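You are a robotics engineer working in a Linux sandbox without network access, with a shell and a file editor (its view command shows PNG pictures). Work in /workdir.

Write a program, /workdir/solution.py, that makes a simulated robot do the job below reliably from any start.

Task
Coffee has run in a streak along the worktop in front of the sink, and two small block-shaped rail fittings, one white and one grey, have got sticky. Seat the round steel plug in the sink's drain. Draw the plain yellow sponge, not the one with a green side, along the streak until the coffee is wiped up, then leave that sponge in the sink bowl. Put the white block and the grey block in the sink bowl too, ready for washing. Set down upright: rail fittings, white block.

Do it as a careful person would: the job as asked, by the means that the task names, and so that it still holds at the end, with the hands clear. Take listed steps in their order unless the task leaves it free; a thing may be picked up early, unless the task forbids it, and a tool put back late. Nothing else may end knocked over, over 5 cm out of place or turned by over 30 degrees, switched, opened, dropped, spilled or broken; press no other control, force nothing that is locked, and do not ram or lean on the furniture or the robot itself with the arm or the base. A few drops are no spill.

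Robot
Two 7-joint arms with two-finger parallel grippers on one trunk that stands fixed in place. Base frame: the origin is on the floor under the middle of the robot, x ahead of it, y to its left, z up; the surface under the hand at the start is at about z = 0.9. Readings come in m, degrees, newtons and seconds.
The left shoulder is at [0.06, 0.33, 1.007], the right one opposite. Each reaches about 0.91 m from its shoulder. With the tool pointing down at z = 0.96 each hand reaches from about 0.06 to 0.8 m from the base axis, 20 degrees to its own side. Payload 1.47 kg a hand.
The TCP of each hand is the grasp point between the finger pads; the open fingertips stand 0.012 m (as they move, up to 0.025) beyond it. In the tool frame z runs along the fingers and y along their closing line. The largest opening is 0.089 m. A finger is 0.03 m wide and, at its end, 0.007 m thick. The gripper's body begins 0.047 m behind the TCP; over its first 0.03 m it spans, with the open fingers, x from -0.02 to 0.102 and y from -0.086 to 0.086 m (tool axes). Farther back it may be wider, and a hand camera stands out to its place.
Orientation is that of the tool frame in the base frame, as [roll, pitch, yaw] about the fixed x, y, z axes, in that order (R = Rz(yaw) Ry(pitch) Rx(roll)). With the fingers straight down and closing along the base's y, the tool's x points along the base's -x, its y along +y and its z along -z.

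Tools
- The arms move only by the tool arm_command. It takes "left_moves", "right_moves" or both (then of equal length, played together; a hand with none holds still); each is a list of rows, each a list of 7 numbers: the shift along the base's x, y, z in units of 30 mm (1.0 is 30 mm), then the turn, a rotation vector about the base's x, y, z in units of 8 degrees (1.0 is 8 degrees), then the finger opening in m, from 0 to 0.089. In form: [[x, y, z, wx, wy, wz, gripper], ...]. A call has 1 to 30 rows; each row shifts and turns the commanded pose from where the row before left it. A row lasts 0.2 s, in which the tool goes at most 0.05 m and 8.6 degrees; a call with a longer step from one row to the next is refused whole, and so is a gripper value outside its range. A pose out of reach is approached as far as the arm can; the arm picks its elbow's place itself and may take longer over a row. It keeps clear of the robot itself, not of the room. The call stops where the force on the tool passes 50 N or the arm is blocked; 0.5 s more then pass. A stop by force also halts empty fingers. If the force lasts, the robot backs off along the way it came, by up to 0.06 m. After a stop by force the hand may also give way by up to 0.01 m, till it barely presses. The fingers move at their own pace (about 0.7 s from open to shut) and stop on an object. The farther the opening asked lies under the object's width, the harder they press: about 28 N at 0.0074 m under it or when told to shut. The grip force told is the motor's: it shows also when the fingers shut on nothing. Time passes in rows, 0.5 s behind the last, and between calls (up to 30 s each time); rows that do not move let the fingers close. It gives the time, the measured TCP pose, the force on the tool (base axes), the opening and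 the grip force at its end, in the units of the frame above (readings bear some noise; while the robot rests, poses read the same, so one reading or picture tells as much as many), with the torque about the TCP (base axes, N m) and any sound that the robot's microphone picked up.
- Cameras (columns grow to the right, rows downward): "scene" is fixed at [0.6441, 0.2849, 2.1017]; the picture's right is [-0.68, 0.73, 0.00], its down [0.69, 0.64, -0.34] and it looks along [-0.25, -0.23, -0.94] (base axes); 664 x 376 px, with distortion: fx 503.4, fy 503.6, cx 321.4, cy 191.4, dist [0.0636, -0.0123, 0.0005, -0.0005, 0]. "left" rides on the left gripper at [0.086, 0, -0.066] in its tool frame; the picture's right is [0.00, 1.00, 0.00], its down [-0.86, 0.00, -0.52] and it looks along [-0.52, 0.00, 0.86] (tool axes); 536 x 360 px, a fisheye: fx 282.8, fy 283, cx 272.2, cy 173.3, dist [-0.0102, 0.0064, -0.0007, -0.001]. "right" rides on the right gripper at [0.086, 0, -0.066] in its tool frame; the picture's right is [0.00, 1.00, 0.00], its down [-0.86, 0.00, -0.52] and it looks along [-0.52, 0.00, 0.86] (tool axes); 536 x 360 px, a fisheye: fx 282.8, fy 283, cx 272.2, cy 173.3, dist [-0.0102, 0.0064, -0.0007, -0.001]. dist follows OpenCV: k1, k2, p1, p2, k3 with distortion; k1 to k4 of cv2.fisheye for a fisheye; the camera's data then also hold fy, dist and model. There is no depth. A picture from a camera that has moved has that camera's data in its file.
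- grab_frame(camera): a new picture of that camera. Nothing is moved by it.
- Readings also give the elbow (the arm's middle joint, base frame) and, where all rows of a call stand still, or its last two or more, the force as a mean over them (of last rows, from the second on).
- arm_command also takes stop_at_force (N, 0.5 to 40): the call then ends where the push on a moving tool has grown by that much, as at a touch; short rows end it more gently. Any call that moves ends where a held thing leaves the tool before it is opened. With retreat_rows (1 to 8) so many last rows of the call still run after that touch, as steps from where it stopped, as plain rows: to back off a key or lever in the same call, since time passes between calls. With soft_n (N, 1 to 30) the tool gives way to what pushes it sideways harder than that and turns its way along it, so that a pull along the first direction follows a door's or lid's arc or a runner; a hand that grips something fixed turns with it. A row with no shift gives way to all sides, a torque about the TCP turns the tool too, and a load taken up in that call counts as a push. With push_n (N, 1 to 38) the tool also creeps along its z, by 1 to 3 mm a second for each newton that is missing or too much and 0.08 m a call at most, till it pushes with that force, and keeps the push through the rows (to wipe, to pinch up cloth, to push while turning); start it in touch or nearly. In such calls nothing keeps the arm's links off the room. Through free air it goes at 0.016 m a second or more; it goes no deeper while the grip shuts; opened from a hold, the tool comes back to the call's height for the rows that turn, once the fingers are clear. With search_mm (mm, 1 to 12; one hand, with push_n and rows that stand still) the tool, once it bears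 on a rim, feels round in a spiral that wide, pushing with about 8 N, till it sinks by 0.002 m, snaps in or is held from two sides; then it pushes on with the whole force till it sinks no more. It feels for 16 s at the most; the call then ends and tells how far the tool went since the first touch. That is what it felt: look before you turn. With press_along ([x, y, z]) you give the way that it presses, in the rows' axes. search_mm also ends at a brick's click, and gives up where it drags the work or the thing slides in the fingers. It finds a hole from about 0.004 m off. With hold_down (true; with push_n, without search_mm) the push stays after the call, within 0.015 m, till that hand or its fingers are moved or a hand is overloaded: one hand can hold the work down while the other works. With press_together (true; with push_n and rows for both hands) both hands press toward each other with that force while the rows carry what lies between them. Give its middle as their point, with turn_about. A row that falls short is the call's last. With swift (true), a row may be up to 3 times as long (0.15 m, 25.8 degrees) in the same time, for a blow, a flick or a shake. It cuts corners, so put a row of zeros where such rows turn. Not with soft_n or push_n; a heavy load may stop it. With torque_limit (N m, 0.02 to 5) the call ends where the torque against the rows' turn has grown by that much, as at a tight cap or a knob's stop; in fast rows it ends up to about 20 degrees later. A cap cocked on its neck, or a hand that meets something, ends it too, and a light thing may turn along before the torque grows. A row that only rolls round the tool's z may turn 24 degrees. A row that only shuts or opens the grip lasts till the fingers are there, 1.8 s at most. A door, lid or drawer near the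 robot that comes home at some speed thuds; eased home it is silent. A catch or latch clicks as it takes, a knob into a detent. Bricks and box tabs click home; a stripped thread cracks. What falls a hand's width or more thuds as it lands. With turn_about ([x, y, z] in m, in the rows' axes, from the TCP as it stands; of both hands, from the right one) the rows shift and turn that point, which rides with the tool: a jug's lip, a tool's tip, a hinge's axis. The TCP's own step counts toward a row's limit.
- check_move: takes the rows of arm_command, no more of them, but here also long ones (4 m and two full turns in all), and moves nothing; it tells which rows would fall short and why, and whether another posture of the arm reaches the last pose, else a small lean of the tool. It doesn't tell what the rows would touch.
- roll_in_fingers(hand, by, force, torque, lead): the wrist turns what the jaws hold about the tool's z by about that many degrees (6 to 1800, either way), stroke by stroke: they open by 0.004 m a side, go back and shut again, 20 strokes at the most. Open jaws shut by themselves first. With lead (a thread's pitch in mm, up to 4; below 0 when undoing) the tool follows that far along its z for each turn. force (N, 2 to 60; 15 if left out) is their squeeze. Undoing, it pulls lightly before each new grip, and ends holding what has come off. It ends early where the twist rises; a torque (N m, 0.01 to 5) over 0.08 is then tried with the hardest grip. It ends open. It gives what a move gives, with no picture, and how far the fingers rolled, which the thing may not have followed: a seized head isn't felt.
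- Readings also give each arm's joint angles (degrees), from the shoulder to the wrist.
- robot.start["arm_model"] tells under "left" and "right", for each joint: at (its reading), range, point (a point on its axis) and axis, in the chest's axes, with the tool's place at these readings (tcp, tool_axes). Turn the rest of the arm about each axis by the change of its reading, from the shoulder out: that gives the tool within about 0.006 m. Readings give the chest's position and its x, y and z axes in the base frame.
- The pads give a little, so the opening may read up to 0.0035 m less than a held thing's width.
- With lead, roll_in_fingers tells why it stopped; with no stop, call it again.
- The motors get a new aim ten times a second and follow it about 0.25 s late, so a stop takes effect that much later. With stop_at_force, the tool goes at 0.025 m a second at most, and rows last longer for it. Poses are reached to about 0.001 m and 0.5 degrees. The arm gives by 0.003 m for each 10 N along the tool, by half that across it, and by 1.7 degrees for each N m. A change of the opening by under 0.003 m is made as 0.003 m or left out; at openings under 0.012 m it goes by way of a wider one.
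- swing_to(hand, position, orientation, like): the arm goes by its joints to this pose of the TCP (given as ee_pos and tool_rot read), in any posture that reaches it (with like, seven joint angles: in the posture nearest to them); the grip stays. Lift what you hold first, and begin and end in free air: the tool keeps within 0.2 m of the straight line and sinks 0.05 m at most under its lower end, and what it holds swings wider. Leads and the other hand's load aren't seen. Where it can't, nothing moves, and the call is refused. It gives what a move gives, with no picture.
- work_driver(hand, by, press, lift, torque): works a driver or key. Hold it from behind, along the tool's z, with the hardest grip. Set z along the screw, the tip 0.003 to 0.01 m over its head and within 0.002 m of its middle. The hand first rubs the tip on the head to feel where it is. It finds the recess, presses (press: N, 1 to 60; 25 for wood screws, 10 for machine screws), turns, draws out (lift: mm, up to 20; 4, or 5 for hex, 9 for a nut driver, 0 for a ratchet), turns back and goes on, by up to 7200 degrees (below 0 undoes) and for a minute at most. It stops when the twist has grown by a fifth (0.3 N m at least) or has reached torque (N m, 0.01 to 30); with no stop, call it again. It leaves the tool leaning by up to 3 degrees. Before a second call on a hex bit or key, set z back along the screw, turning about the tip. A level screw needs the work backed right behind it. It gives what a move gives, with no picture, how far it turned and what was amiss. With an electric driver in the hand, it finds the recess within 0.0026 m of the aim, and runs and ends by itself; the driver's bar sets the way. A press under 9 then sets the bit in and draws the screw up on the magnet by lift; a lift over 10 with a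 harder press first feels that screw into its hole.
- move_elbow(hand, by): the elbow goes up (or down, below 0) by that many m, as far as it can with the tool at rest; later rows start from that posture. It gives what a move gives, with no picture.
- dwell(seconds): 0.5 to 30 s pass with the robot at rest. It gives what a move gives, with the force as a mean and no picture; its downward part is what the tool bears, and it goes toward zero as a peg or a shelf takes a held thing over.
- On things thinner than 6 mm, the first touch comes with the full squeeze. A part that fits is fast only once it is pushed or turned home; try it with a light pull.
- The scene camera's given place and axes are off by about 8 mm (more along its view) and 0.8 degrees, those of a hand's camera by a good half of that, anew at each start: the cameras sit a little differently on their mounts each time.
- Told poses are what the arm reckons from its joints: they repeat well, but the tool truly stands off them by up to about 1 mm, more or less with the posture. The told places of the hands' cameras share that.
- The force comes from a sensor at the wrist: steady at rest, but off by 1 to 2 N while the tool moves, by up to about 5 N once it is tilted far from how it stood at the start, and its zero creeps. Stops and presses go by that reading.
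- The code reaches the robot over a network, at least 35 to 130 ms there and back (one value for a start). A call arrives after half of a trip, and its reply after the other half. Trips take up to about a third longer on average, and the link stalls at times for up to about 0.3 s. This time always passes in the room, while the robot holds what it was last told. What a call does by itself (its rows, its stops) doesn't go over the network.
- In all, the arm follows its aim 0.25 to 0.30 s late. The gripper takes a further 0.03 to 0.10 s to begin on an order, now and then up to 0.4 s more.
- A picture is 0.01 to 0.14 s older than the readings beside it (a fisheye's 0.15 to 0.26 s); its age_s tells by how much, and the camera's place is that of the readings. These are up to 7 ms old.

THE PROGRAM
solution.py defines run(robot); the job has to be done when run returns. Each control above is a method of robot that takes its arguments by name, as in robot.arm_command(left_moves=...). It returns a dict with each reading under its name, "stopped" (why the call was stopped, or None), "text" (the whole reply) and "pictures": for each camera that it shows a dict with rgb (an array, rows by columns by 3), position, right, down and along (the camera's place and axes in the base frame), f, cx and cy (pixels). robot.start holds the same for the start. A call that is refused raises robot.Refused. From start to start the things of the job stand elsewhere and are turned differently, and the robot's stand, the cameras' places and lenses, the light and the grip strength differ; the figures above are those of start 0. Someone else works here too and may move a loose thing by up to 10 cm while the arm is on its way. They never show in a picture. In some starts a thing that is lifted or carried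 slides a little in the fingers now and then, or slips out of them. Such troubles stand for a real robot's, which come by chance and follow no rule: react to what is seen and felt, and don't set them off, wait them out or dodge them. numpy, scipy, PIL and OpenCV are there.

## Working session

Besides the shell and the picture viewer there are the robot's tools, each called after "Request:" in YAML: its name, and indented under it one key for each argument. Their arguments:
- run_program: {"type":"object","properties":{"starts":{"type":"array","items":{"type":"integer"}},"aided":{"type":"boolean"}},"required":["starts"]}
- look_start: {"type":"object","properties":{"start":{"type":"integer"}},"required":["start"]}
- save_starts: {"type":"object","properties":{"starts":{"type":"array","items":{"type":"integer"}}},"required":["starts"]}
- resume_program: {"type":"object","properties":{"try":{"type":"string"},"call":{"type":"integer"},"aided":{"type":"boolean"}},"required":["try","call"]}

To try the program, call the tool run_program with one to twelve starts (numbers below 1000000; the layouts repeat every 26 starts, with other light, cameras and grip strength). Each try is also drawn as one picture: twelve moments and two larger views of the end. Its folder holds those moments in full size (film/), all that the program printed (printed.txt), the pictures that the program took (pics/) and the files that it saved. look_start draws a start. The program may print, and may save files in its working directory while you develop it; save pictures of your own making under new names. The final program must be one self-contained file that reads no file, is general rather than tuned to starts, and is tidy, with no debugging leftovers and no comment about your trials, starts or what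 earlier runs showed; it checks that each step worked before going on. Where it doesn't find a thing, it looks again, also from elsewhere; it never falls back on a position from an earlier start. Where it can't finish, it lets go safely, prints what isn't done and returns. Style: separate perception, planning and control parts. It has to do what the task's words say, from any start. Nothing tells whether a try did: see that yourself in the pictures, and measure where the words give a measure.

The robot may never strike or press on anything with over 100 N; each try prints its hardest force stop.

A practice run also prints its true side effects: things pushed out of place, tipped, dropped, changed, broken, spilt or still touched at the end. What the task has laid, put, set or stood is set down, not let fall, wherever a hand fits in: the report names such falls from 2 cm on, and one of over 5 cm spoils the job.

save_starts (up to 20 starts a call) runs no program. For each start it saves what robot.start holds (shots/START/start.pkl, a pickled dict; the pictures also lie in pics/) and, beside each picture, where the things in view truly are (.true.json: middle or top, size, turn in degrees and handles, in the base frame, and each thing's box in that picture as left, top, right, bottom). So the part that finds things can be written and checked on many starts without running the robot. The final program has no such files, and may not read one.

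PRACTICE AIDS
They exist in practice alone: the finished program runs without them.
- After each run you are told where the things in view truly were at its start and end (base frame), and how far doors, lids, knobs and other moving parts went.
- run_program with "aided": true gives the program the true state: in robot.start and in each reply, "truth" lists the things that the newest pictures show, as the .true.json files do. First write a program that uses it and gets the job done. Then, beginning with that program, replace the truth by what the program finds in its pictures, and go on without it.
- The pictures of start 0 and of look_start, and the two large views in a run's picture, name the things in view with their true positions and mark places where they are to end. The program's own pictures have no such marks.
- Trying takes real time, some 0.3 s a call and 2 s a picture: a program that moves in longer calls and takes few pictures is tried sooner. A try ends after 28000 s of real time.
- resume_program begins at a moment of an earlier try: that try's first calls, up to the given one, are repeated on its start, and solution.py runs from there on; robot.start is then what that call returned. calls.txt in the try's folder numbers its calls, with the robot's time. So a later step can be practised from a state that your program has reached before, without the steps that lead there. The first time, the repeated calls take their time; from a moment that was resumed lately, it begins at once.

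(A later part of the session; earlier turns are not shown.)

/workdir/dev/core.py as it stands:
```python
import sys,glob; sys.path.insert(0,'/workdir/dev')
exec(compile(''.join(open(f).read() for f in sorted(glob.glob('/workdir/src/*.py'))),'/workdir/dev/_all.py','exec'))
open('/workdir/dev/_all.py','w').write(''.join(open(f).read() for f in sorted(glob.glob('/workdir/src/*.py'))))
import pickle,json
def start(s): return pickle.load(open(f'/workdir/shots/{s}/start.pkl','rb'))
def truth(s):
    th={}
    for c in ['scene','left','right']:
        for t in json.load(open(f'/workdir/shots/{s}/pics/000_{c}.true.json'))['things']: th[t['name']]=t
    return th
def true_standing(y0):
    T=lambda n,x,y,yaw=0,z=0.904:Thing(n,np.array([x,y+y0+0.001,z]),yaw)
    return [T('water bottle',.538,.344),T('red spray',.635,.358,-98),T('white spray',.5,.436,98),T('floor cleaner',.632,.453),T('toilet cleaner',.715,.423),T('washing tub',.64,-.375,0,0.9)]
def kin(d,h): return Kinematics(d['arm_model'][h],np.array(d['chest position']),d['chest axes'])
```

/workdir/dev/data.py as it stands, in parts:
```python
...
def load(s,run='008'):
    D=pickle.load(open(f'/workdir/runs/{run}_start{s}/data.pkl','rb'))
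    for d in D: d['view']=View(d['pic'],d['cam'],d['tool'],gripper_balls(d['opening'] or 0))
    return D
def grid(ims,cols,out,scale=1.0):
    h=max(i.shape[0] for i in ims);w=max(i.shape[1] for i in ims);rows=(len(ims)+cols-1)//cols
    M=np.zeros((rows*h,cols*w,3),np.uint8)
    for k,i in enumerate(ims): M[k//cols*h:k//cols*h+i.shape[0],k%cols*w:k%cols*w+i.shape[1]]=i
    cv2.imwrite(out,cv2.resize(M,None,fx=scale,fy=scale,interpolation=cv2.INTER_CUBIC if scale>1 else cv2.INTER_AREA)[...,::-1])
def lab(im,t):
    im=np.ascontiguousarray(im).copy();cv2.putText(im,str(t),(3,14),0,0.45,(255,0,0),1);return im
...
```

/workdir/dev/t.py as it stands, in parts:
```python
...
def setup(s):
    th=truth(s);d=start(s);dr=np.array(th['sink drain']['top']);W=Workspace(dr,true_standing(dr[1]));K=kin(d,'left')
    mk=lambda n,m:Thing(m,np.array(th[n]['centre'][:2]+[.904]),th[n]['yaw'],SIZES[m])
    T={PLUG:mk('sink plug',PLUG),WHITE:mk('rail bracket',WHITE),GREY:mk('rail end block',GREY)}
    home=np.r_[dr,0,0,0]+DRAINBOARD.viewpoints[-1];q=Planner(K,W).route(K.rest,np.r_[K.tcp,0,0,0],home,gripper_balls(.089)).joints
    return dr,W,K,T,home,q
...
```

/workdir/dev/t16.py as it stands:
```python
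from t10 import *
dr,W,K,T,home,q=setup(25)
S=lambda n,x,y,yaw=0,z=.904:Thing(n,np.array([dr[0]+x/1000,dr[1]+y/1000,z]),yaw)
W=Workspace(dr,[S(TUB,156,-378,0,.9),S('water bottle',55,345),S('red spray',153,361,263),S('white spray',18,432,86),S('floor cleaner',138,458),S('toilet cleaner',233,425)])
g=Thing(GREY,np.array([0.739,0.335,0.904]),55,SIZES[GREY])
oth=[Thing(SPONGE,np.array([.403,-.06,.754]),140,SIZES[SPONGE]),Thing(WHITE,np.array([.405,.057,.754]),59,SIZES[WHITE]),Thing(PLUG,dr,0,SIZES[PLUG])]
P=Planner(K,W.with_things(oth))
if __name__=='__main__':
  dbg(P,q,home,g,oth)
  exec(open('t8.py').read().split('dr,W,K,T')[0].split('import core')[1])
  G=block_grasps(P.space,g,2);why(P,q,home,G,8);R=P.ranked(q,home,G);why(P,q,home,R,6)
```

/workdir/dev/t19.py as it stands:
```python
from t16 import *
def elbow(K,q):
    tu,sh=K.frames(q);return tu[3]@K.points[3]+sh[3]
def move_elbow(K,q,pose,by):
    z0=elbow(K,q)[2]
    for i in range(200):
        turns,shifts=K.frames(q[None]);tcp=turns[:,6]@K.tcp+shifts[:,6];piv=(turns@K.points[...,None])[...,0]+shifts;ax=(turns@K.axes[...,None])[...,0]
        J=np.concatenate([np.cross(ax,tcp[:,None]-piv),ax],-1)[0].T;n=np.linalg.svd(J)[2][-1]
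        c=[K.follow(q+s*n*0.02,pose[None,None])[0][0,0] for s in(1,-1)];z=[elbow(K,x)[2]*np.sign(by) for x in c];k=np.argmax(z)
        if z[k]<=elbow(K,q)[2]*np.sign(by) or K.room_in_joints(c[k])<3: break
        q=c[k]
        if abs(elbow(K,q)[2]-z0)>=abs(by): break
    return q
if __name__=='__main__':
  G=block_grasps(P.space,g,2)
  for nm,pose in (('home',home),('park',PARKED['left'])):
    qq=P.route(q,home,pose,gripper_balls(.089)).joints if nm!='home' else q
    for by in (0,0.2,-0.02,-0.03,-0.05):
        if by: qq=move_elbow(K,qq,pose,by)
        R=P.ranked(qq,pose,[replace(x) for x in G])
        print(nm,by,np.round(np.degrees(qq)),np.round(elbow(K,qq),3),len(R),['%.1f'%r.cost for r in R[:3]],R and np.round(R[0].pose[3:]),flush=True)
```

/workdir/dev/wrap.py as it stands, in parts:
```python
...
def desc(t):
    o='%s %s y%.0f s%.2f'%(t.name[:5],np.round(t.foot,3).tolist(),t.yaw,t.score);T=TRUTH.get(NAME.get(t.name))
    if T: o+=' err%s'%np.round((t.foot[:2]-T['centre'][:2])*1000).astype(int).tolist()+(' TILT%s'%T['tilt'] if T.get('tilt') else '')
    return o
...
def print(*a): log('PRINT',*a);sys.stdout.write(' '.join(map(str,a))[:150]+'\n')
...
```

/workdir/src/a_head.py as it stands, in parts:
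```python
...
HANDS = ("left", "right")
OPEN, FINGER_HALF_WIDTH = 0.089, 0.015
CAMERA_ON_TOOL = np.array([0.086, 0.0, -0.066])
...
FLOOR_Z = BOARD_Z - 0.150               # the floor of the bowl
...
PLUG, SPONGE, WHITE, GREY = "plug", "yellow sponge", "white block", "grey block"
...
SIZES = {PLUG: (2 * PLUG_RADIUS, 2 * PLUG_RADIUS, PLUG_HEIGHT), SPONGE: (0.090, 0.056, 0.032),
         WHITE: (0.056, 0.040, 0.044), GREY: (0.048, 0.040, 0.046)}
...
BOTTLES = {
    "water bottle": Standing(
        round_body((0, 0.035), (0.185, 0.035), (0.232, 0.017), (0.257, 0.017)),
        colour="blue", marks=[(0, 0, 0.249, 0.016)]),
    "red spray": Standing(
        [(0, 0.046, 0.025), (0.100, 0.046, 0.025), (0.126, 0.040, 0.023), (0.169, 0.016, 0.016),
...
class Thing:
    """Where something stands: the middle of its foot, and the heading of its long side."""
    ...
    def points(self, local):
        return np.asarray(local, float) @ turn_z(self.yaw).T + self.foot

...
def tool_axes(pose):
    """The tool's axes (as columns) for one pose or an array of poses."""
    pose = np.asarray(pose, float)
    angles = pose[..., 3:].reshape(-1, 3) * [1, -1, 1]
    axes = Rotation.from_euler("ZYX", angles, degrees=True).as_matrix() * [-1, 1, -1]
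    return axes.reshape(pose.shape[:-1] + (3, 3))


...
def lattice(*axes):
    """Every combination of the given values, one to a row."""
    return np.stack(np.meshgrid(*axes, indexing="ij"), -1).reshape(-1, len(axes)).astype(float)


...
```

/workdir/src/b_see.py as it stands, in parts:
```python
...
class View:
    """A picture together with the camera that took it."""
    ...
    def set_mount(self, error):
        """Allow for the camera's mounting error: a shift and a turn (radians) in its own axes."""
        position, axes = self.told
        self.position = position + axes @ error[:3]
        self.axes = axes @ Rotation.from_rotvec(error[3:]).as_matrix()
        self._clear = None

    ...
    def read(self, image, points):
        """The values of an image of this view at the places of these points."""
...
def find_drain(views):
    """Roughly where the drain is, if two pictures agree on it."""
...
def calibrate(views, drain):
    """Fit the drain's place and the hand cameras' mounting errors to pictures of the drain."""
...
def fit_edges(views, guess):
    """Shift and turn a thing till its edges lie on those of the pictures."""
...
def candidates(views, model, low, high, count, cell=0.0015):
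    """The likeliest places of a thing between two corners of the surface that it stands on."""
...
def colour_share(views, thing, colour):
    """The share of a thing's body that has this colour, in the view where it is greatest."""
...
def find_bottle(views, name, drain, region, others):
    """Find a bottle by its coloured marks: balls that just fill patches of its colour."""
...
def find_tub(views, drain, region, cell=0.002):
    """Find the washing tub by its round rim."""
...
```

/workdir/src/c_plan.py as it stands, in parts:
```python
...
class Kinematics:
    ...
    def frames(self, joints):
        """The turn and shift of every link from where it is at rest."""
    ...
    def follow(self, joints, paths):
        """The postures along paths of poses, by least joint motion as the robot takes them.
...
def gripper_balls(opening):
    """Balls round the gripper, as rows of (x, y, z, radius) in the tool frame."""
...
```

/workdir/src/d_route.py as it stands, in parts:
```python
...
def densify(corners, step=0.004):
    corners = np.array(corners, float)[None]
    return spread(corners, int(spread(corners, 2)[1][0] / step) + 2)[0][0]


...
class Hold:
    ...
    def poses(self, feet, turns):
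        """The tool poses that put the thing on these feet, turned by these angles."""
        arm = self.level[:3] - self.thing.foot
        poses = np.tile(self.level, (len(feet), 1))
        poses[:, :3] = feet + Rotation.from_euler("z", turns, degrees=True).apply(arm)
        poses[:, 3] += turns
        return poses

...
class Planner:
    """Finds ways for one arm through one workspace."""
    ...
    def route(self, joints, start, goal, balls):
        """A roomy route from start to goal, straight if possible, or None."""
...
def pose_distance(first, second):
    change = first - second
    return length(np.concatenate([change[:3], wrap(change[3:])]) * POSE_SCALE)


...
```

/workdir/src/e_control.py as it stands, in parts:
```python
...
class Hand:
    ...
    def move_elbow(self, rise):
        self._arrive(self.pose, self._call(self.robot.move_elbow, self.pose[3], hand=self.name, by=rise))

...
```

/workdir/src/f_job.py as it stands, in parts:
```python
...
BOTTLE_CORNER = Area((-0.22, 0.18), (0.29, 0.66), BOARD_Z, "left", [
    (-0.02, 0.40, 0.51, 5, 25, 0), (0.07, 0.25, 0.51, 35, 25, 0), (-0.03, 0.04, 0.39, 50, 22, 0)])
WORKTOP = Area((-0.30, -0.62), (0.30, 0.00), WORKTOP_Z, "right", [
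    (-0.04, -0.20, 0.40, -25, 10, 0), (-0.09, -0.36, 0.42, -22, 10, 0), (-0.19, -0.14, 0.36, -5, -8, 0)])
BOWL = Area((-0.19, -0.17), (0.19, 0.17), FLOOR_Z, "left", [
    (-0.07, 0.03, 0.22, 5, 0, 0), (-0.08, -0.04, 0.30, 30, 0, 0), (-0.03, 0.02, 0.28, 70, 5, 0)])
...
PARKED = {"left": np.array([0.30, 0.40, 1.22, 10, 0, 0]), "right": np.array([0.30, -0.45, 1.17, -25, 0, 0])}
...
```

View /workdir/runs/020_start265/film.png

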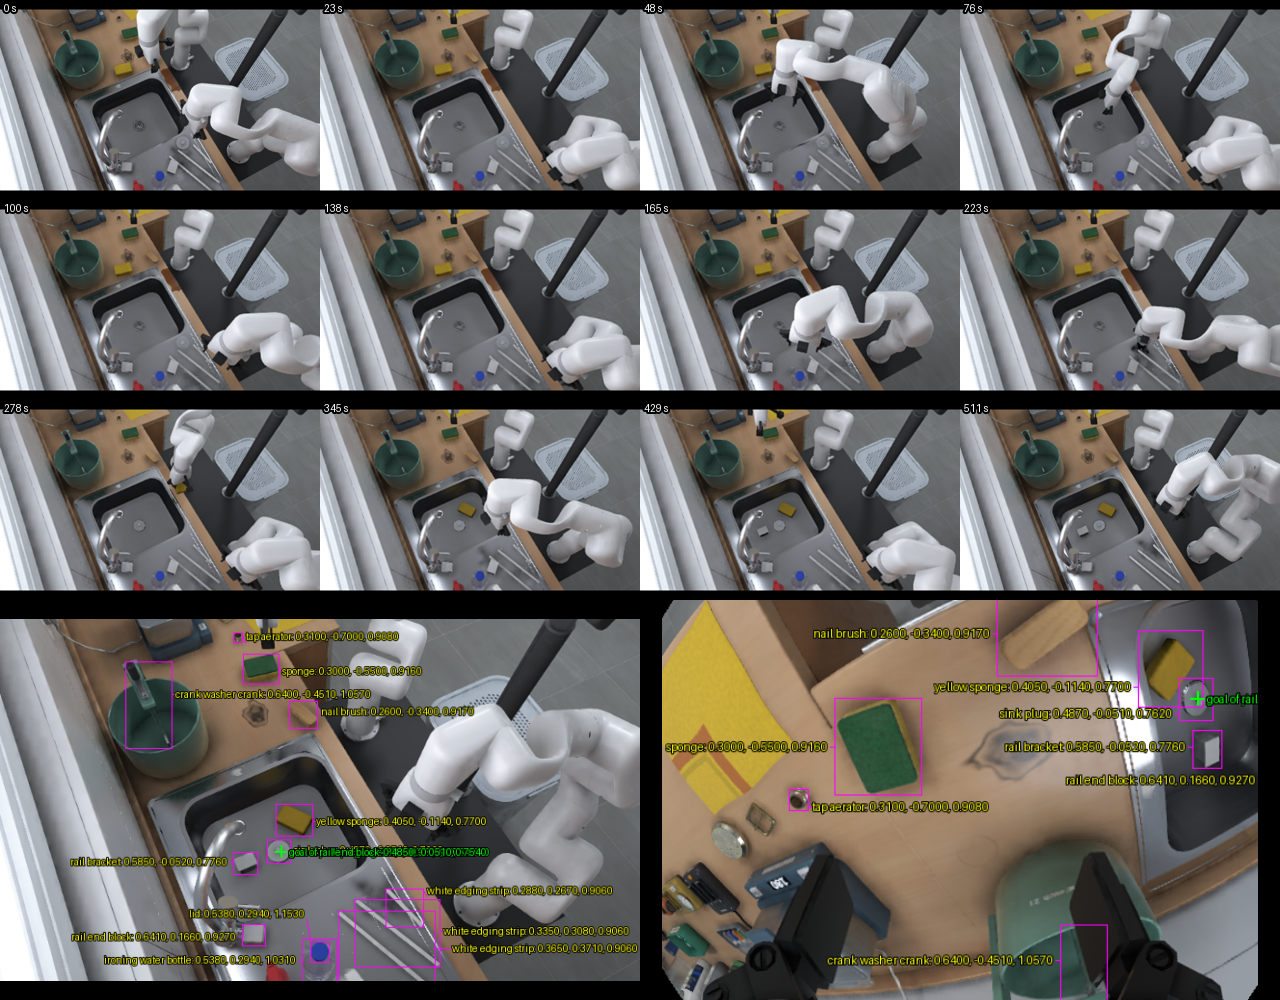

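```bash
cd /workdir/dev; cat > pics.py <<'E'
from data import *
_d=pickle.load(open('/workdir/runs/018_start233/data.pkl','rb'))[5]
CT=tool_axes(_d['tool']).T@Rotation.from_matrix(np.array([_d['pic'][k] for k in('right','down','along')]).T).as_matrix()
def loadp(run,opening=OPEN):
    """views from the pics folder of any run"""
    V={}
    for f in sorted(glob.glob(f'/workdir/runs/{run}/pics/*.png')):
        p=json.load(open(f[:-3]+'json'));p['rgb']=cv2.imread(f)[...,::-1].copy();n,cam=os.path.basename(f)[:-4].split('_')
        if cam=='scene': V[-1]=View(p,cam);continue
        R=Rotation.from_matrix(np.array([p[k] for k in('right','down','along')]).T).as_matrix()@CT.T
        a=Rotation.from_matrix(R*[-1,1,-1]).as_euler('ZYX',degrees=True)
        tool=np.r_[p['position']-R@CAMERA_ON_TOOL,a[0],-a[1],a[2]]
        V[int(n) if int(n) else (-2 if cam=='left' else -3)]=View(p,cam,tool,gripper_balls(opening))
    first=[V[k] for k in sorted(V) if k<=60]
    c,M,n=calibrate(first,find_drain([V[-1],V[-2],V[-3]]))
    for v in V.values():
        if v.camera in M: v.set_mount(M[v.camera])
    return V,c,n
E
cat > t21.py <<'E'
from pics import *
for run in ('020_start263','020_start265'):
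    V,c,n=loadp(run);print(run,c,n.count('left'),n.count('right'))
    for last in (60,119,173):
        own={h:[v for k,v in V.items() if k<=last and v.camera==h] for h in HANDS}
        st=[find_tub(own['right'],c,WORKTOP.region)]
        for nm in BOTTLES: st.append(find_bottle(own['left'],nm,c,BOTTLE_CORNER.region,list(filter(None,st))))
        print(last,[s and '%s %s %.2f'%(s.name[:3],np.round((s.foot-c)[:2]*1000).astype(int),s.score) for s in st])
V,c,n=loadp('020_start265')
for ks in ([247,251,254,257],[290,294,297,300],[290,294,297,300,303,306,310,313,316,319],[334,337,340],[368,371,374]):
    vs=[V[k] for k in ks];g=Thing(SPONGE,np.array([.405,-.114,.754]),140,SIZES[SPONGE])
    f=max((fit_edges(vs,replace(g,yaw=y)) for y in range(0,180,20)),key=lambda t:t.score)
    print(ks,np.round(f.foot,3),'%.0f s%.2f'%(f.yaw,f.score),'yellow',[round(float(colour_share([v],f,'yellow')),2) for v in vs],'green',[round(float(colour_share([v],f,'green')),2) for v in vs])
    print('   ',[(np.round(x.foot,3).tolist(),int(x.yaw),round(float(x.score),2)) for x in candidates(vs,replace(g,foot=np.array([0,0,FLOOR_Z]),yaw=0),c[:2]+BOWL.low,c[:2]+BOWL.high,4)])
grid([lab(V[k].rgb,k) for k in (251,294,297,300,42,45)],3,'o.png',0.8)
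E
OMP_NUM_THREADS=1 python3 t21.py
```

```text
020_start263 [ 0.48585076 -0.05081534  0.754     ] 7 5
60 ['was [ 154 -380] 0.59', 'wat [ 55 347] 0.58', 'red [151 361] 0.67', None, 'flo [135 455] 0.72', 'toi [233 426] 0.77']
119 ['was [ 156 -378] 0.64', 'wat [ 55 347] 0.68', 'red [151 361] 0.74', None, 'flo [137 460] 0.79', 'toi [231 424] 0.89']
173 ['was [ 156 -380] 0.64', 'wat [ 55 347] 0.64', 'red [151 362] 0.75', None, 'flo [137 459] 0.81', 'toi [231 424] 0.91']
020_start265 [ 0.48392724 -0.05248527  0.754     ] 6 6
60 ['was [ 156 -380] 0.59', 'wat [ 53 346] 0.56', 'red [152 360] 0.65', None, 'flo [138 458] 0.71', 'toi [235 425] 0.77']
119 ['was [ 158 -380] 0.66', 'wat [ 54 346] 0.67', 'red [151 359] 0.73', None, 'flo [138 459] 0.78', 'toi [230 422] 0.89']
173 ['was [ 156 -380] 0.66', 'wat [ 54 345] 0.64', 'red [151 360] 0.74', None, 'flo [139 458] 0.80', 'toi [228 421] 0.90']
[247, 251, 254, 257] [ 0.404 -0.114  0.754] 126 s0.71 yellow [0.99, 1.0, 0.99, 1.0] green [0.0, 0.0, 0.0, 0.0]
    [([0.403, -0.113, 0.754], 126, 0.68), ([0.427, -0.12, 0.754], 36, 0.32), ([0.405, -0.087, 0.754], 36, 0.31), ([0.403, -0.138, 0.754], 36, 0.29)]
[290, 294, 297, 300] [ 0.403 -0.115  0.754] 125 s0.78 yellow [0.0, 0.61, 0.62, 0.38] green [0.0, 0.0, 0.0, 0.0]
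    [([0.402, -0.114, 0.754], 126, 0.7), ([0.4, -0.138, 0.754], 36, 0.29), ([0.426, -0.12, 0.754], 36, 0.28), ([0.379, -0.108, 0.754], 36, 0.27)]
[290, 294, 297, 300, 303, 306, 310, 313, 316, 319] [ 0.403 -0.114  0.754] 125 s0.91 yellow [0.0, 0.6, 0.58, 0.39, 0.53, 0.63, 0.65, 0.55, 0.56, 0.57] green [0.0, 0.0, 0.0, 0.0, 0.0, 0.0, 0.0, 0.0, 0.0, 0.0]
    [([0.402, -0.114, 0.754], 126, 0.79), ([0.4, -0.138, 0.754], 36, 0.34), ([0.379, -0.108, 0.754], 36, 0.31), ([0.403, -0.09, 0.754], 36, 0.31)]
[334, 337, 340] [ 0.404 -0.114  0.754] 126 s0.71 yellow [0.69, 0.44, 0.61] green [0.0, 0.0, 0.0]
    [([0.403, -0.113, 0.754], 126, 0.64), ([0.39, -0.093, 0.754], 126, 0.28), ([0.402, -0.138, 0.754], 36, 0.28), ([0.427, -0.119, 0.754], 36, 0.27)]
[368, 371, 374] [ 0.403 -0.114  0.754] 125 s0.76 yellow [0.59, 0.66, 0.57] green [0.0, 0.0, 0.0]
    [([0.4, -0.116, 0.754], 126, 0.67), ([0.379, -0.108, 0.754], 36, 0.3), ([0.4, -0.138, 0.754], 36, 0.3), ([0.403, -0.092, 0.754], 36, 0.29)]
```

View /workdir/dev/o.png

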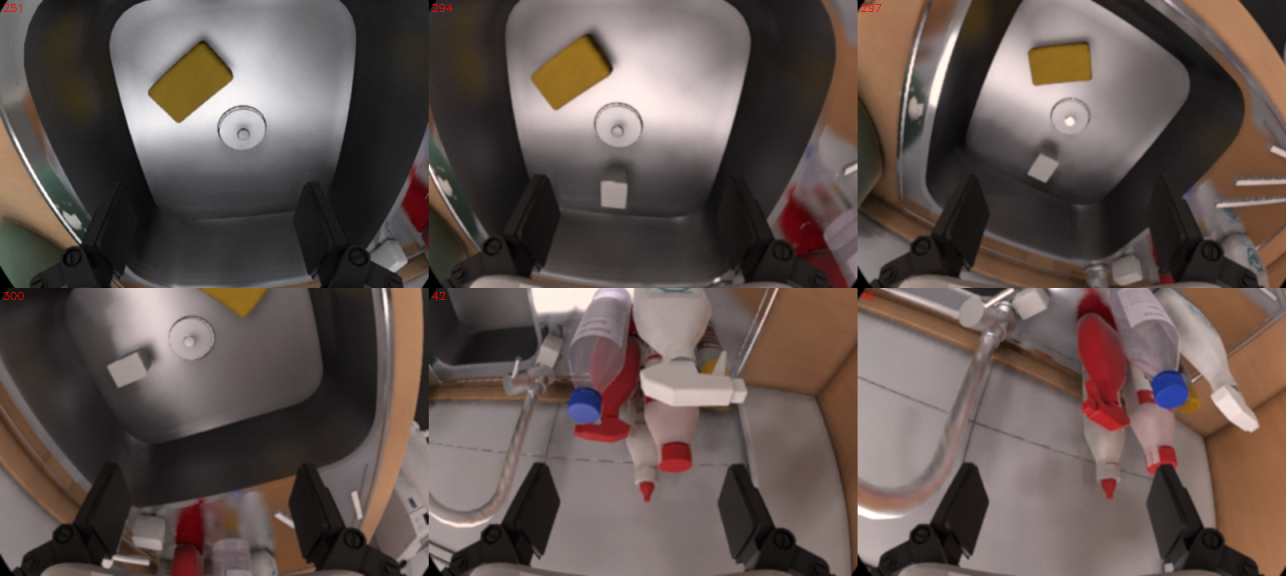

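```bash
cd /workdir/dev; cp ../solution.py /tmp/solution_v19.py; cat > ../solution.py <<'E'
import pickle
def run(robot):
    s=robot.start
    keep=lambda r:{k:v for k,v in r.items() if k!='pictures'}
    out=[keep(s)]
    print(s['left_ee_pos'],s['left_tool_rot'],s['left_joint angles'],s['left_elbow'],s['right_joint angles'],s['right_elbow'])
    for by in (0.05,0.2):
        r=robot.move_elbow(hand='left',by=by);out.append(keep(r))
        print(r['left_ee_pos'],r['left_joint angles'],r['left_elbow'],r['stopped'])
    pickle.dump(out,open('stuck.pkl','wb'))
E
cat > t22.py <<'E'
from pics import *
runs=[p.split('/')[-1] for p in sorted(glob.glob('/workdir/runs/0*')) if p.split('/')[-1][:3] in('011','016','017','018','019','020')]
A={}
for run in runs:
    V,c,n=loadp(run);A[run]=(c,{k:(v.camera,v.position,v.axes) for k,v in V.items()})
pickle.dump(A,open('/tmp/cals.pkl','wb'))
E
(OMP_NUM_THREADS=1 python3 t22.py > /tmp/t22.txt 2>&1 &)
```

```text
(no output)
```

Request:
resume_program:
  try: "020_start265"
  call: 348

```text
start 265: the program ran to its end; ended at 513 s after 2 calls; force stops 0; side effects: none; picture: runs/021_start265/film.png
truly, at the start (base frame, m): sink plug middle [0.345, 0.178, 0.912], turned -90.0 degrees; sink drain top [0.485, -0.051, 0.754], turned -90.0 degrees; yellow sponge middle [0.44, -0.34, 0.916]; sink bowl top [0.485, -0.051, 0.754], turned -90.0 degrees; rail bracket middle [0.45, 0.262, 0.926], turned -138.0 degrees; rail end block middle [0.641, 0.166, 0.927], turned 151.0 degrees; lid middle [0.538, 0.294, 1.153], turned -76.0 degrees; ironing water bottle middle [0.538, 0.294, 1.031], turned -76.0 degrees; limescale spray trigger middle [0.495, 0.422, 1.129], turned to -0.0 degrees (shut 0.0,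 open 24.0); white edging strip middle [0.288, 0.267, 0.906], turned -75.0 degrees; degreaser spray trigger middle [0.631, 0.277, 1.099], turned to -0.0 degrees (shut 0.0, open 24.0); white edging strip middle [0.335, 0.308, 0.906], turned -66.0 degrees; limescale spray middle [0.5, 0.386, 1.036], turned -82.0 degrees; white edging strip middle [0.365, 0.371, 0.906], turned -67.0 degrees; nail brush middle [0.26, -0.34, 0.917], turned -75.0 degrees; degreaser spray middle [0.635, 0.308, 1.018], turned 82.0 degrees
truly, at the end (base frame, m): sink plug middle [0.487, -0.051, 0.762], turned -90.0 degrees; sink drain top [0.485, -0.051, 0.754], turned -90.0 degrees; yellow sponge middle [0.405, -0.114, 0.77]; sink bowl top [0.485, -0.051, 0.754], turned -90.0 degrees; rail bracket middle [0.585, -0.052, 0.776], turned 178.0 degrees; rail end block middle [0.641, 0.166, 0.927], turned 151.0 degrees; sponge middle [0.3, -0.55, 0.916]; nail brush middle [0.26, -0.34, 0.917], turned -75.0 degrees; lid middle [0.538, 0.294, 1.153], turned -76.0 degrees; white edging strip middle [0.288, 0.267, 0.906], turned -75.0 degrees; white edging strip middle [0.335, 0.308, 0.906], turned -66.0 degrees; limescale spray trigger middle [0.495, 0.422, 1.129], turned to -0.0 degrees (shut 0.0, open 24.0); ironing water bottle middle [0.538, 0.294, 1.031], turned -76.0 degrees; crank washer crank middle [0.64, -0.451, 1.057], turned to 0.0 degrees (shut 0.0, open 360.0); tap aerator middle [0.31, -0.7, 0.908], turned -90.0 degrees; white edging strip middle [0.365, 0.371, 0.906], turned -67.0 degrees
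truly, parts that move: limescale spray trigger turns from 0 (shut) to 24 (open) degrees: -0 at the start, -0 to -0 on the way, -0 at the end; degreaser spray trigger turns from 0 (shut) to 24 (open) degrees: -0 at the start, -0 to -0 on the way, -0 at the end; sink tap lever turns from 0 (shut) to 60 (open) degrees: -0 at the start, -0 to -0 on the way, -0 at the end; crank washer crank turns from 0 (shut) to 360 (open) degrees: 0 at the start, 0 to 0 on the way, 0 at the end; ultrasonic bath time button slides from 0 (shut) to 3 (open) mm: -0 at the start, -0 to -0 on the way, -0 at the end; ultrasonic bath lid turns from 0 (shut) to 105 (open) degrees: -0 at the start, -0 to -0 on the way, -0 at the end
[0.2638, 0.1587, 1.1936] [-180.0, 4.8, -155.3] [156.0, 50.0, -149.9, 109.6, 22.2, 110.0, -149.0] [-0.108, 0.2269, 1.2299] [38.0, -49.1, -30.7, 113.1, -24.3, 109.8, -146.8] [-0.075, -0.4689, 1.2329]
[0.2646, 0.1583, 1.1935] [167.5, 45.5, -152.9, 110.3, 17.2, 106.8, -141.6] [-0.1069, 0.268, 1.246] None
[0.2646, 0.1584, 1.1935] [175.1, 43.0, -155.6, 110.6, 13.9, 105.4, -137.1] [-0.1019, 0.2939, 1.254] None
```

```bash
cd /workdir/dev; cp /tmp/solution_v19.py ../solution.py; cat > t23.py <<'E'
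from pics import *
from t import setup
from t19 import elbow
dr,W,K,T,home,q=setup(5);P=Planner(K,W)
print(np.degrees(K.limits).round().tolist(),K.axes.round(2).tolist(),K.points.round(3).tolist())
q=K.rest;pose=np.r_[K.tcp,0,0,0];B=gripper_balls(.089)
def go(goal,tag=''):
    global q,pose
    r=P.route(q,pose,goal,B)
    if r is None: print(tag,'none');return
    ps=K.follow(q,r.poses[None])[0][0]
    q,pose=r.joints,goal;print(tag,np.round(goal,2).tolist(),np.degrees(q).round().astype(int),elbow(K,q).round(2),'min|j2| %.0f'%np.degrees(np.abs(ps[:,1]).min()))
for f in sorted(glob.glob('/workdir/runs/020_start265/pics/*.json'))[3:]:
    n,cam=os.path.basename(f)[:-5].split('_')
    if cam=='right':
        if pose_distance(pose,PARKED['left'])>.02: go(PARKED['left'],'park')
        continue
    p=json.load(open(f));R=Rotation.from_matrix(np.array([p[k] for k in('right','down','along')]).T).as_matrix()@CT.T
    a=Rotation.from_matrix(R*[-1,1,-1]).as_euler('ZYX',degrees=True)
    go(np.r_[p['position']-R@CAMERA_ON_TOOL,a[0],-a[1],a[2]],n)
E
OMP_NUM_THREADS=1 python3 t23.py | cut -c1-130 | awk 'NR==1 || NR%1==0' | head -75; cat /tmp/t22.txt
```

```text
[[-175.0, 175.0], [-116.0, 118.0], [-175.0, 175.0], [-3.0, 181.0], [-175.0, 175.0], [-95.0, 178.0], [-175.0, 175.0]] [[0.0, 0.0, -
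park [0.3, 0.4, 1.22, 10.0, 0.0, 0.0] [  63  -52  -30  102  -28  122 -142] [-0.01  0.52  1.23] min|j2| 32
024 [0.41, 0.14, 1.22, 5.13, 0.32, 0.4] [  79  -13  -40   85   -9  105 -138] [0.09 0.36 1.3 ] min|j2| 13
028 [0.53, 0.18, 1.24, 9.83, 11.8, -0.14] [  71    2  -53   73   -4   95 -152] [0.11 0.3  1.3 ] min|j2| 0
031 [0.43, 0.16, 1.22, 20.28, 24.94, -0.2] [  74  -26  -25  102  -34   92 -113] [0.06 0.42 1.29] min|j2| 0
035 [0.37, 0.36, 1.22, 4.85, -0.08, -0.14] [  74  -42  -39   94  -28  118 -146] [0.05 0.5  1.25] min|j2| 26
038 [0.3, 0.18, 1.18, 4.96, -0.02, 0.0] [  75  -39  -24  112  -15  104 -123] [0.04 0.48 1.26] min|j2| 39
042 [0.47, 0.34, 1.26, 5.33, 25.42, -0.09] [  73  -41  -37   98  -41   94 -146] [0.04 0.49 1.26] min|j2| 39
045 [0.56, 0.19, 1.27, 34.77, 24.66, -0.1] [  74    9  -56   67  -12   93 -129] [0.12 0.27 1.29] min|j2| 0
049 [0.46, -0.02, 1.15, 50.21, 22.16, 0.08] [ 86  20 -46  71  -8  96 -89] [0.11 0.2  1.27] min|j2| 2
052 [0.47, -0.02, 1.12, 45.05, 9.98, -0.11] [ 81  17 -45  76   2  91 -97] [0.12 0.22 1.28] min|j2| 17
056 [0.47, -0.06, 0.96, 90.18, 0.17, -0.04] [ 82  25 -47  95  19  69 -59] [0.12 0.18 1.26] min|j2| 17
060 [0.49, -0.06, 0.87, 0.07, 19.58, -0.06] [  79   23  -35  116   -3   32 -130] [0.12 0.19 1.26] min|j2| 23
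park [0.3, 0.4, 1.22, 10.0, 0.0, 0.0] [  62  -51  -30  102  -27  122 -143] [-0.01  0.52  1.23] min|j2| 0
084 [0.37, 0.12, 1.24, 25.16, 5.01, 0.25] [  67  -14  -23   85  -11  106 -113] [0.07 0.36 1.3 ] min|j2| 14
088 [0.49, 0.16, 1.25, 29.99, 16.92, -0.19] [  62   -1  -32   73  -15   99 -123] [0.1  0.31 1.3 ] min|j2| 1
091 [0.39, 0.14, 1.25, 40.33, 30.05, -0.31] [ 68 -17 -14  93 -35 104 -93] [0.06 0.37 1.3 ] min|j2| 1
095 [0.33, 0.34, 1.24, 24.99, 5.09, 0.1] [  68  -43  -28   97  -27  118 -122] [0.02 0.49 1.25] min|j2| 17
098 [0.26, 0.16, 1.2, 25.0, 5.09, 0.12] [ 70 -37 -13 110 -14 106 -99] [0.02 0.46 1.27] min|j2| 37
102 [0.43, 0.32, 1.28, 25.03, 29.69, -0.46] [  66  -37  -26   99  -43   98 -124] [0.03 0.46 1.27] min|j2| 37
105 [0.52, 0.17, 1.29, 54.66, 30.37, 0.21] [  61   15  -35   54  -23  108 -107] [0.14 0.24 1.28] min|j2| 0
109 [0.42, -0.04, 1.16, 70.38, 26.76, -0.19] [ 71  34 -29  42 -10 119 -69] [0.15 0.15 1.22] min|j2| 15
112 [0.43, -0.04, 1.15, 65.24, 14.97, -0.32] [ 70  22 -27  61  -5 104 -71] [0.13 0.2  1.26] min|j2| 22
116 [0.43, -0.08, 0.97, 109.89, 4.87, 0.25] [ 73  23 -31  88  10  77 -29] [0.13 0.19 1.26] min|j2| 22
119 [0.45, -0.08, 0.88, 19.79, 25.15, 0.1] [ 75  21 -23 109 -22  46 -92] [0.12 0.19 1.26] min|j2| 21
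park [0.3, 0.4, 1.22, 10.0, 0.0, 0.0] [  62  -51  -30  102  -27  122 -143] [-0.01  0.52  1.23] min|j2| 0
142 [0.36, 0.18, 1.25, 44.86, -7.97, 0.39] [  62  -16  -30   84    0  113 -103] [0.06 0.38 1.3 ] min|j2| 16
146 [0.48, 0.22, 1.26, 49.91, 4.27, -0.12] [  54    6  -42   61    0  113 -117] [0.13 0.29 1.29] min|j2| 0
149 [0.38, 0.2, 1.26, 60.16, 16.65, -0.42] [ 65 -17 -21  85 -24 113 -84] [0.06 0.37 1.3 ] min|j2| 0
152 [0.32, 0.4, 1.25, 44.99, -7.77, 0.15] [  65  -39  -39   86  -20  126 -114] [0.03 0.48 1.26] min|j2| 17
156 [0.25, 0.22, 1.21, 45.07, -8.09, 0.11] [ 62 -43 -19 109  -5 111 -89] [-0.    0.48  1.26] min|j2| 39
159 [0.42, 0.38, 1.3, 45.07, 16.88, -0.09] [  64  -26  -36   81  -34  111 -120] [0.05 0.42 1.29] min|j2| 26
162 [0.41, 0.02, 1.17, 90.32, 13.98, -0.17] [ 66  15 -25  64  -5 111 -50] [0.13 0.23 1.28] min|j2| 0
166 [0.42, 0.02, 1.16, 84.76, 2.26, 0.26] [ 64   5 -25  80   1  97 -55] [0.11 0.27 1.29] min|j2| 5
169 [0.42, -0.02, 0.99, 130.09, -8.13, 0.01] [ 67   1 -23 115   1  56  -7] [0.1  0.29 1.3 ] min|j2| 0
172 [0.44, -0.02, 0.89, 40.1, 11.89, -0.12] [ 64  14 -18 113  -9  53 -88] [0.13 0.23 1.28] min|j2| 1
177 [0.34, 0.17, 1.01, 45.19, -0.09, -0.15] [ 56 -33 -22 138 -12  74 -94] [0.01 0.44 1.28] min|j2| 0
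188 [0.48, -0.05, 0.86, 44.72, 0.06, -0.0] [  58   27  -18  101   10   54 -100] [0.17 0.19 1.25] min|j2| 0
193 [0.41, -0.02, 0.98, 5.09, -0.39, 0.06] [  59    6  -15  109    2   66 -131] [0.11 0.27 1.29] min|j2| 6
196 [0.4, -0.09, 1.06, 30.12, 0.12, -0.16] [  63   14  -14   86    3   81 -101] [0.13 0.23 1.28] min|j2| 6
199 [0.45, -0.03, 1.04, 69.8, 5.13, 0.19] [ 62  14 -21  89   0  80 -68] [0.13 0.23 1.28] min|j2| 13
park [0.3, 0.4, 1.22, 10.0, 0.0, 0.0] [  61  -50  -30  102  -27  121 -144] [-0.01  0.51  1.23] min|j2| 0
262 [0.4, 0.15, 1.22, 5.07, 0.42, 0.0] [  74  -14  -37   87   -9  104 -139] [0.08 0.37 1.3 ] min|j2| 14
265 [0.52, 0.19, 1.24, 10.07, 11.83, -0.06] [  68    1  -49   74   -5   95 -151] [0.11 0.31 1.3 ] min|j2| 0
268 [0.42, 0.17, 1.22, 19.95, 25.01, -0.24] [  71  -26  -23  102  -33   91 -115] [0.05 0.42 1.29] min|j2| 1
271 [0.36, 0.37, 1.22, 5.06, -0.17, -0.18] [  71  -41  -38   95  -27  117 -148] [0.04 0.49 1.25] min|j2| 26
274 [0.29, 0.19, 1.18, 5.16, 0.07, -0.0] [  72  -39  -22  112  -14  104 -124] [0.03 0.48 1.26] min|j2| 39
279 [0.43, 0.24, 1.01, 43.03, 14.95, 0.02] [ 58 -28 -32 134 -31  69 -97] [0.03 0.43 1.29] min|j2| 28
290 [0.56, -0.05, 0.86, -1.59, 15.35, 0.23] [  64   33  -29   99    8   40 -146] [0.17 0.16 1.23] min|j2| 0
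294 [0.41, -0.02, 0.97, 4.93, 0.19, -0.11] [  75    6  -31  109    3   65 -133] [0.11 0.26 1.29] min|j2| 6
297 [0.4, -0.09, 1.06, 29.8, 0.05, -0.11] [  77   15  -31   86    8   81 -104] [0.11 0.22 1.28] min|j2| 6
300 [0.45, -0.03, 1.04, 70.25, 4.83, 0.02] [ 77  16 -38  89   5  80 -71] [0.12 0.22 1.28] min|j2| 14
303 [0.38, -0.05, 0.99, 25.05, 4.91, 0.21] [  82    5  -31  108   -2   67 -103] [0.1  0.26 1.29] min|j2| 5
306 [0.37, -0.12, 1.08, 49.96, 4.96, -0.27] [ 82  18 -32  78   5  87 -78] [0.11 0.2  1.27] min|j2| 5
310 [0.42, -0.06, 1.06, 89.99, 10.05, 0.12] [ 80  23 -39  77   7  92 -48] [0.12 0.19 1.26] min|j2| 18
313 [0.37, 0.01, 1.0, 44.99, -7.92, -0.33] [ 83  -7 -39 117   4  68 -93] [0.09 0.33 1.3 ] min|j2| 0
316 [0.36, -0.06, 1.09, 69.86, -8.12, 0.18] [ 85   0 -36  98   8  78 -63] [0.09 0.29 1.3 ] min|j2| 0
319 [0.42, -0.0, 1.07, 110.48, -3.12, 0.21] [ 81  -1 -39 102   1  76 -27] [0.1 0.3 1.3] min|j2| 0
park [0.3, 0.4, 1.22, 10.0, 0.0, 0.0] [  85  -61  -29   99  -35  133 -126] [0.06 0.57 1.19] min|j2| 1
334 [0.41, -0.02, 0.98, 5.14, -0.13, -0.12] [ 152  -28  -95  108  -29   72 -108] [0.21 0.35 1.26] min|j2| 27
337 [0.45, -0.03, 1.04, 69.94, 5.16, 0.21] [ 97  27 -68  88  20  83 -81] [0.09 0.18 1.26] min|j2| 2
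340 [0.4, 0.15, 1.21, 5.27, -0.19, -0.26] [ 112  -28  -56   85  -24  109 -124] [0.14 0.42 1.28] min|j2| 0
344 [0.52, 0.19, 1.24, 9.98, 12.23, -0.05] [ 124  -21  -79   73  -31  101 -135] [0.16 0.38 1.28] min|j2| 21
347 [0.42, 0.17, 1.22, 19.96, 25.16, 0.15] [  97  -33  -36  101  -45  100 -106] [0.11 0.45 1.28] min|j2| 21
350 [0.36, 0.37, 1.23, 5.08, -0.29, -0.16] [  92  -53  -38   92  -38  127 -133] [0.1  0.54 1.22] min|j2| 33
353 [0.29, 0.19, 1.18, 5.15, 0.18, -0.19] [  95  -47  -31  111  -24  110 -111] [0.1  0.51 1.24] min|j2| 47
park [0.3, 0.4, 1.22, 10.0, 0.0, 0.0] [  85  -61  -29   99  -35  133 -126] [0.07 0.57 1.19] min|j2| 47
368 [0.38, -0.05, 0.99, 24.89, 5.33, 0.19] [ 113    9  -65  108    3   67 -108] [0.08 0.25 1.29] min|j2| 1
371 [0.37, -0.12, 1.08, 50.01, 4.93, 0.07] [102  27 -61  77  19  89 -87] [0.07 0.17 1.26] min|j2| 9
374 [0.42, -0.06, 1.05, 90.27, 9.8, 0.05] [ 97  34 -69  77  23  95 -58] [0.09 0.15 1.24] min|j2| 27
377 [0.37, 0.12, 1.24, 25.14, 4.83, -0.25] [120 -30 -51  84 -31 113 -95] [0.15 0.41 1.28] min|j2| 1
380 [0.49, 0.16, 1.26, 29.98, 17.07, -0.05] [ 132  -21  -76   71  -40  108 -109] [0.16 0.37 1.29] min|j2| 21
384 [0.39, 0.14, 1.24, 39.88, 30.17, 0.06] [113 -25 -42  91 -49 115 -83] [0.13 0.4  1.29] min|j2| 21
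387 [0.33, 0.34, 1.25, 25.21, 5.0, 0.12] [104 -57 -29  93 -42 135 -99] [0.14 0.54 1.2 ] min|j2| 25
390 [0.26, 0.16, 1.19, 24.78, 4.81, -0.08] [109 -48 -29 108 -28 115 -78] [0.14 0.5  1.24] min|j2| 48
```

```bash
cd /workdir/dev; cat > t24.py <<'E'
from t import *
dr,W,K,T,home,q=setup(5)
q0=np.radians([156.0, 50.0, -149.9, 109.6, 22.2, 110.0, -149.0])
for nm,pose in (('park',PARKED['left']),('same',np.array([0.2638, 0.1587, 1.1936,25,5,0]))):
    q1=K.follow(K.rest,densify([np.r_[K.tcp,0,0,0],pose])[None])[0][0,-1];print(nm,np.degrees(q1).round())
    Q=np.linspace(q0,q1,11);tu,sh=K.frames(Q);print((tu[:,6]@K.tcp+sh[:,6]).round(2).tolist())
E
OMP_NUM_THREADS=1 python3 t24.py; cat > ../solution.py <<'E'
def run(robot):
    like=[61,-50,-30,102,-27,121,-144]
    for pos,rot in (([0.30,0.40,1.22],[180,0,-170]),([0.2638, 0.1587, 1.1936],[-180.0, 4.8, -155.3])):
        try:
            r=robot.swing_to(hand='left',position=pos,orientation=rot,like=like)
            print(r['time'],r['left_ee_pos'],r['left_joint angles'],r['left_elbow'],r['stopped'],r['text'][:200]);break
        except robot.Refused as e: print('refused',e)
E
cat > t25.py <<'E'
from pics import *
A=pickle.load(open('/tmp/cals.pkl','rb'))
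def loadq(run):
    c,P=A[run];V={}
    for f in sorted(glob.glob(f'/workdir/runs/{run}/pics/*.png')):
        n,cam=os.path.basename(f)[:-4].split('_')
        if cam=='scene': continue
        p=json.load(open(f[:-3]+'json'));p['rgb']=cv2.imread(f)[...,::-1].copy()
        R=Rotation.from_matrix(np.array([p[k] for k in('right','down','along')]).T).as_matrix()@CT.T
        a=Rotation.from_matrix(R*[-1,1,-1]).as_euler('ZYX',degrees=True)
        k=int(n) if int(n) else (-2 if cam=='left' else -3)
        v=V[k]=View(p,cam,np.r_[p['position']-R@CAMERA_ON_TOOL,a[0],-a[1],a[2]],gripper_balls(OPEN));v.position,v.axes=P[k][1:];v.picture=p
    return V,c
def hsv(rgb): return (cv2.cvtColor(np.float32(rgb/255)[None,None],cv2.COLOR_RGB2HSV)[0,0])
if __name__=='__main__':
  for run in A:
    V,c=loadq(run);o=run[4:]
    floor=c+lattice(np.linspace(-.09,.09,19),np.linspace(-.07,.07,15),[0])
    sp=np.array([.44,c[1]-.289,.932])+lattice([-.01,0,.01],[-.01,0,.01],[0])
    for h,ks in (('left',[k for k in V if 40<k<=60]),('right',[k for k in V if 0<k<20])):
        g=[]
        for k in ks:
            v=V[k]
            if v.camera!=h: continue
            px=v.read(v.rgb.astype(np.float32),floor)[(v.read(v.clear,floor)>.99)]
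            px=px[(px.max(1)<240)&(px.min(1)>40)]
            if len(px)>100: g.append(np.median(px/px[:,1:2],0)[[0,2]])
        o+=' %s %s sd%.3f'%(h[0],np.mean(g,0).round(2),np.std(g,0).max())
    v=V[12];s=np.median(v.read(v.rgb.astype(np.float32),sp),0);w=np.mean(g,0)
    print(o,'sponge',hsv(s).round(2)[:2],hsv(s/[w[0],1,w[1]]).round(2)[:2])
E
OMP_NUM_THREADS=1 python3 t25.py
```

```text
park [  63.  -52.  -30.  102.  -28.  122. -142.]
[[0.26, 0.16, 1.19], [0.3, 0.18, 1.14], [0.32, 0.19, 1.1], [0.33, 0.21, 1.07], [0.34, 0.23, 1.05], [0.34, 0.24, 1.05], [0.35, 0.26, 1.06], [0.35, 0.28, 1.09], [0.35, 0.31, 1.12], [0.33, 0.35, 1.17], [0.3, 0.4, 1.22]]
same [  68.  -37.  -12.  111.  -13.  105. -100.]
[[0.26, 0.16, 1.19], [0.3, 0.16, 1.13], [0.32, 0.16, 1.08], [0.32, 0.16, 1.04], [0.32, 0.16, 1.01], [0.32, 0.15, 1.01], [0.31, 0.14, 1.02], [0.3, 0.14, 1.04], [0.3, 0.14, 1.09], [0.29, 0.14, 1.14], [0.26, 0.16, 1.19]]
start106 l [0.97 1.03] sd0.014 r [0.98 1.05] sd0.008 sponge [46.99  0.72] [45.81  0.74]
start107 l [0.9  1.09] sd0.008 r [0.97 1.05] sd0.007 sponge [48.13  0.72] [46.09  0.74]
start109 l [1.   1.03] sd0.009 r [1.   1.03] sd0.008 sponge [46.29  0.74] [46.31  0.75]
start110 l [0.96 1.05] sd0.008 r [0.97 1.04] sd0.005 sponge [48.19  0.73] [46.16  0.75]
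start111 l [1.03 1.  ] sd0.010 r [0.99 1.04] sd0.008 sponge [46.47  0.73] [46.29  0.74]
start115 l [0.96 1.06] sd0.000 r [0.96 1.05] sd0.006 sponge [47.76  0.72] [45.69  0.74]
start116 l [0.96 1.04] sd0.006 r [0.95 1.08] sd0.005 sponge [49.28  0.73] [46.46  0.76]
start119 l [0.92 1.06] sd0.009 r [0.96 1.04] sd0.006 sponge [48.87  0.73] [46.64  0.75]
start124 l [0.97 0.97] sd0.009 r [0.96 1.02] sd0.008 sponge [48.52  0.73] [45.77  0.75]
start126 l [0.99 1.01] sd0.009 r [0.95 1.03] sd0.006 sponge [49.28  0.72] [45.82  0.75]
start127 l [0.89 1.1 ] sd0.011 r [0.92 1.08] sd0.007 sponge [50.64  0.7 ] [45.4   0.74]
start129 l [0.99 1.01] sd0.006 r [0.99 1.03] sd0.005 sponge [46.15  0.74] [45.81  0.75]
start151 l [0.94 1.08] sd0.010 r [0.97 1.07] sd0.008 sponge [47.33  0.72] [45.62  0.75]
start155 l [0.96 1.04] sd0.011 r [0.99 1.03] sd0.007 sponge [46.68  0.74] [46.08  0.75]
start181 l [0.97 1.03] sd0.008 r [1.02 1.  ] sd0.008 sponge [45.44  0.75] [46.41  0.75]
start207 l [0.98 1.02] sd0.012 r [0.96 1.03] sd0.007 sponge [48.58  0.73] [46.01  0.75]
start233 l [0.94 1.06] sd0.007 r [0.95 1.07] sd0.006 sponge [48.58  0.73] [45.67  0.76]
start260 l [0.97 1.03] sd0.007 r [0.97 1.06] sd0.004 sponge [47.44  0.73] [45.97  0.75]
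start261 l [0.93 1.05] sd0.009 r [0.94 1.07] sd0.007 sponge [49.29  0.71] [45.63  0.75]
start262 l [0.97 1.02] sd0.006 r [0.94 1.05] sd0.006 sponge [49.25  0.74] [45.42  0.76]
start263 l [1.08 0.97] sd0.007 r [0.97 1.  ] sd0.004 sponge [47.79  0.75] [46.16  0.76]
start264 l [0.98 1.01] sd0.009 r [0.95 1.02] sd0.007 sponge [48.94  0.74] [45.69  0.76]
start265 l [1.09 1.  ] sd0.010 r [1.01 1.03] sd0.006 sponge [45.41  0.76] [45.96  0.76]
start266 l [0.98 1.  ] sd0.010 r [1.   1.02] sd0.008 sponge [45.8   0.74] [46.09  0.74]
start267 l [0.97 1.06] sd0.010 r [0.97 1.07] sd0.007 sponge [47.5   0.72] [46.01  0.74]
start268 l [0.98 1.04] sd0.008 r [0.93 1.07] sd0.006 sponge [50.84  0.7 ] [46.16  0.74]
start269 l [0.95 1.07] sd0.009 r [0.96 1.06] sd0.008 sponge [47.54  0.72] [45.53  0.75]
start270 l [0.92 1.03] sd0.008 r [1.02 0.99] sd0.007 sponge [44.67  0.76] [46.1   0.75]
start271 l [0.97 1.03] sd0.005 r [0.94 1.05] sd0.005 sponge [49.65  0.72] [45.93  0.75]
start272 l [1.04 0.98] sd0.015 r [1.   1.02] sd0.009 sponge [45.88  0.74] [45.92  0.75]
start273 l [0.94 1.04] sd0.011 r [0.98 1.03] sd0.007 sponge [47.09  0.73] [45.9   0.74]
```

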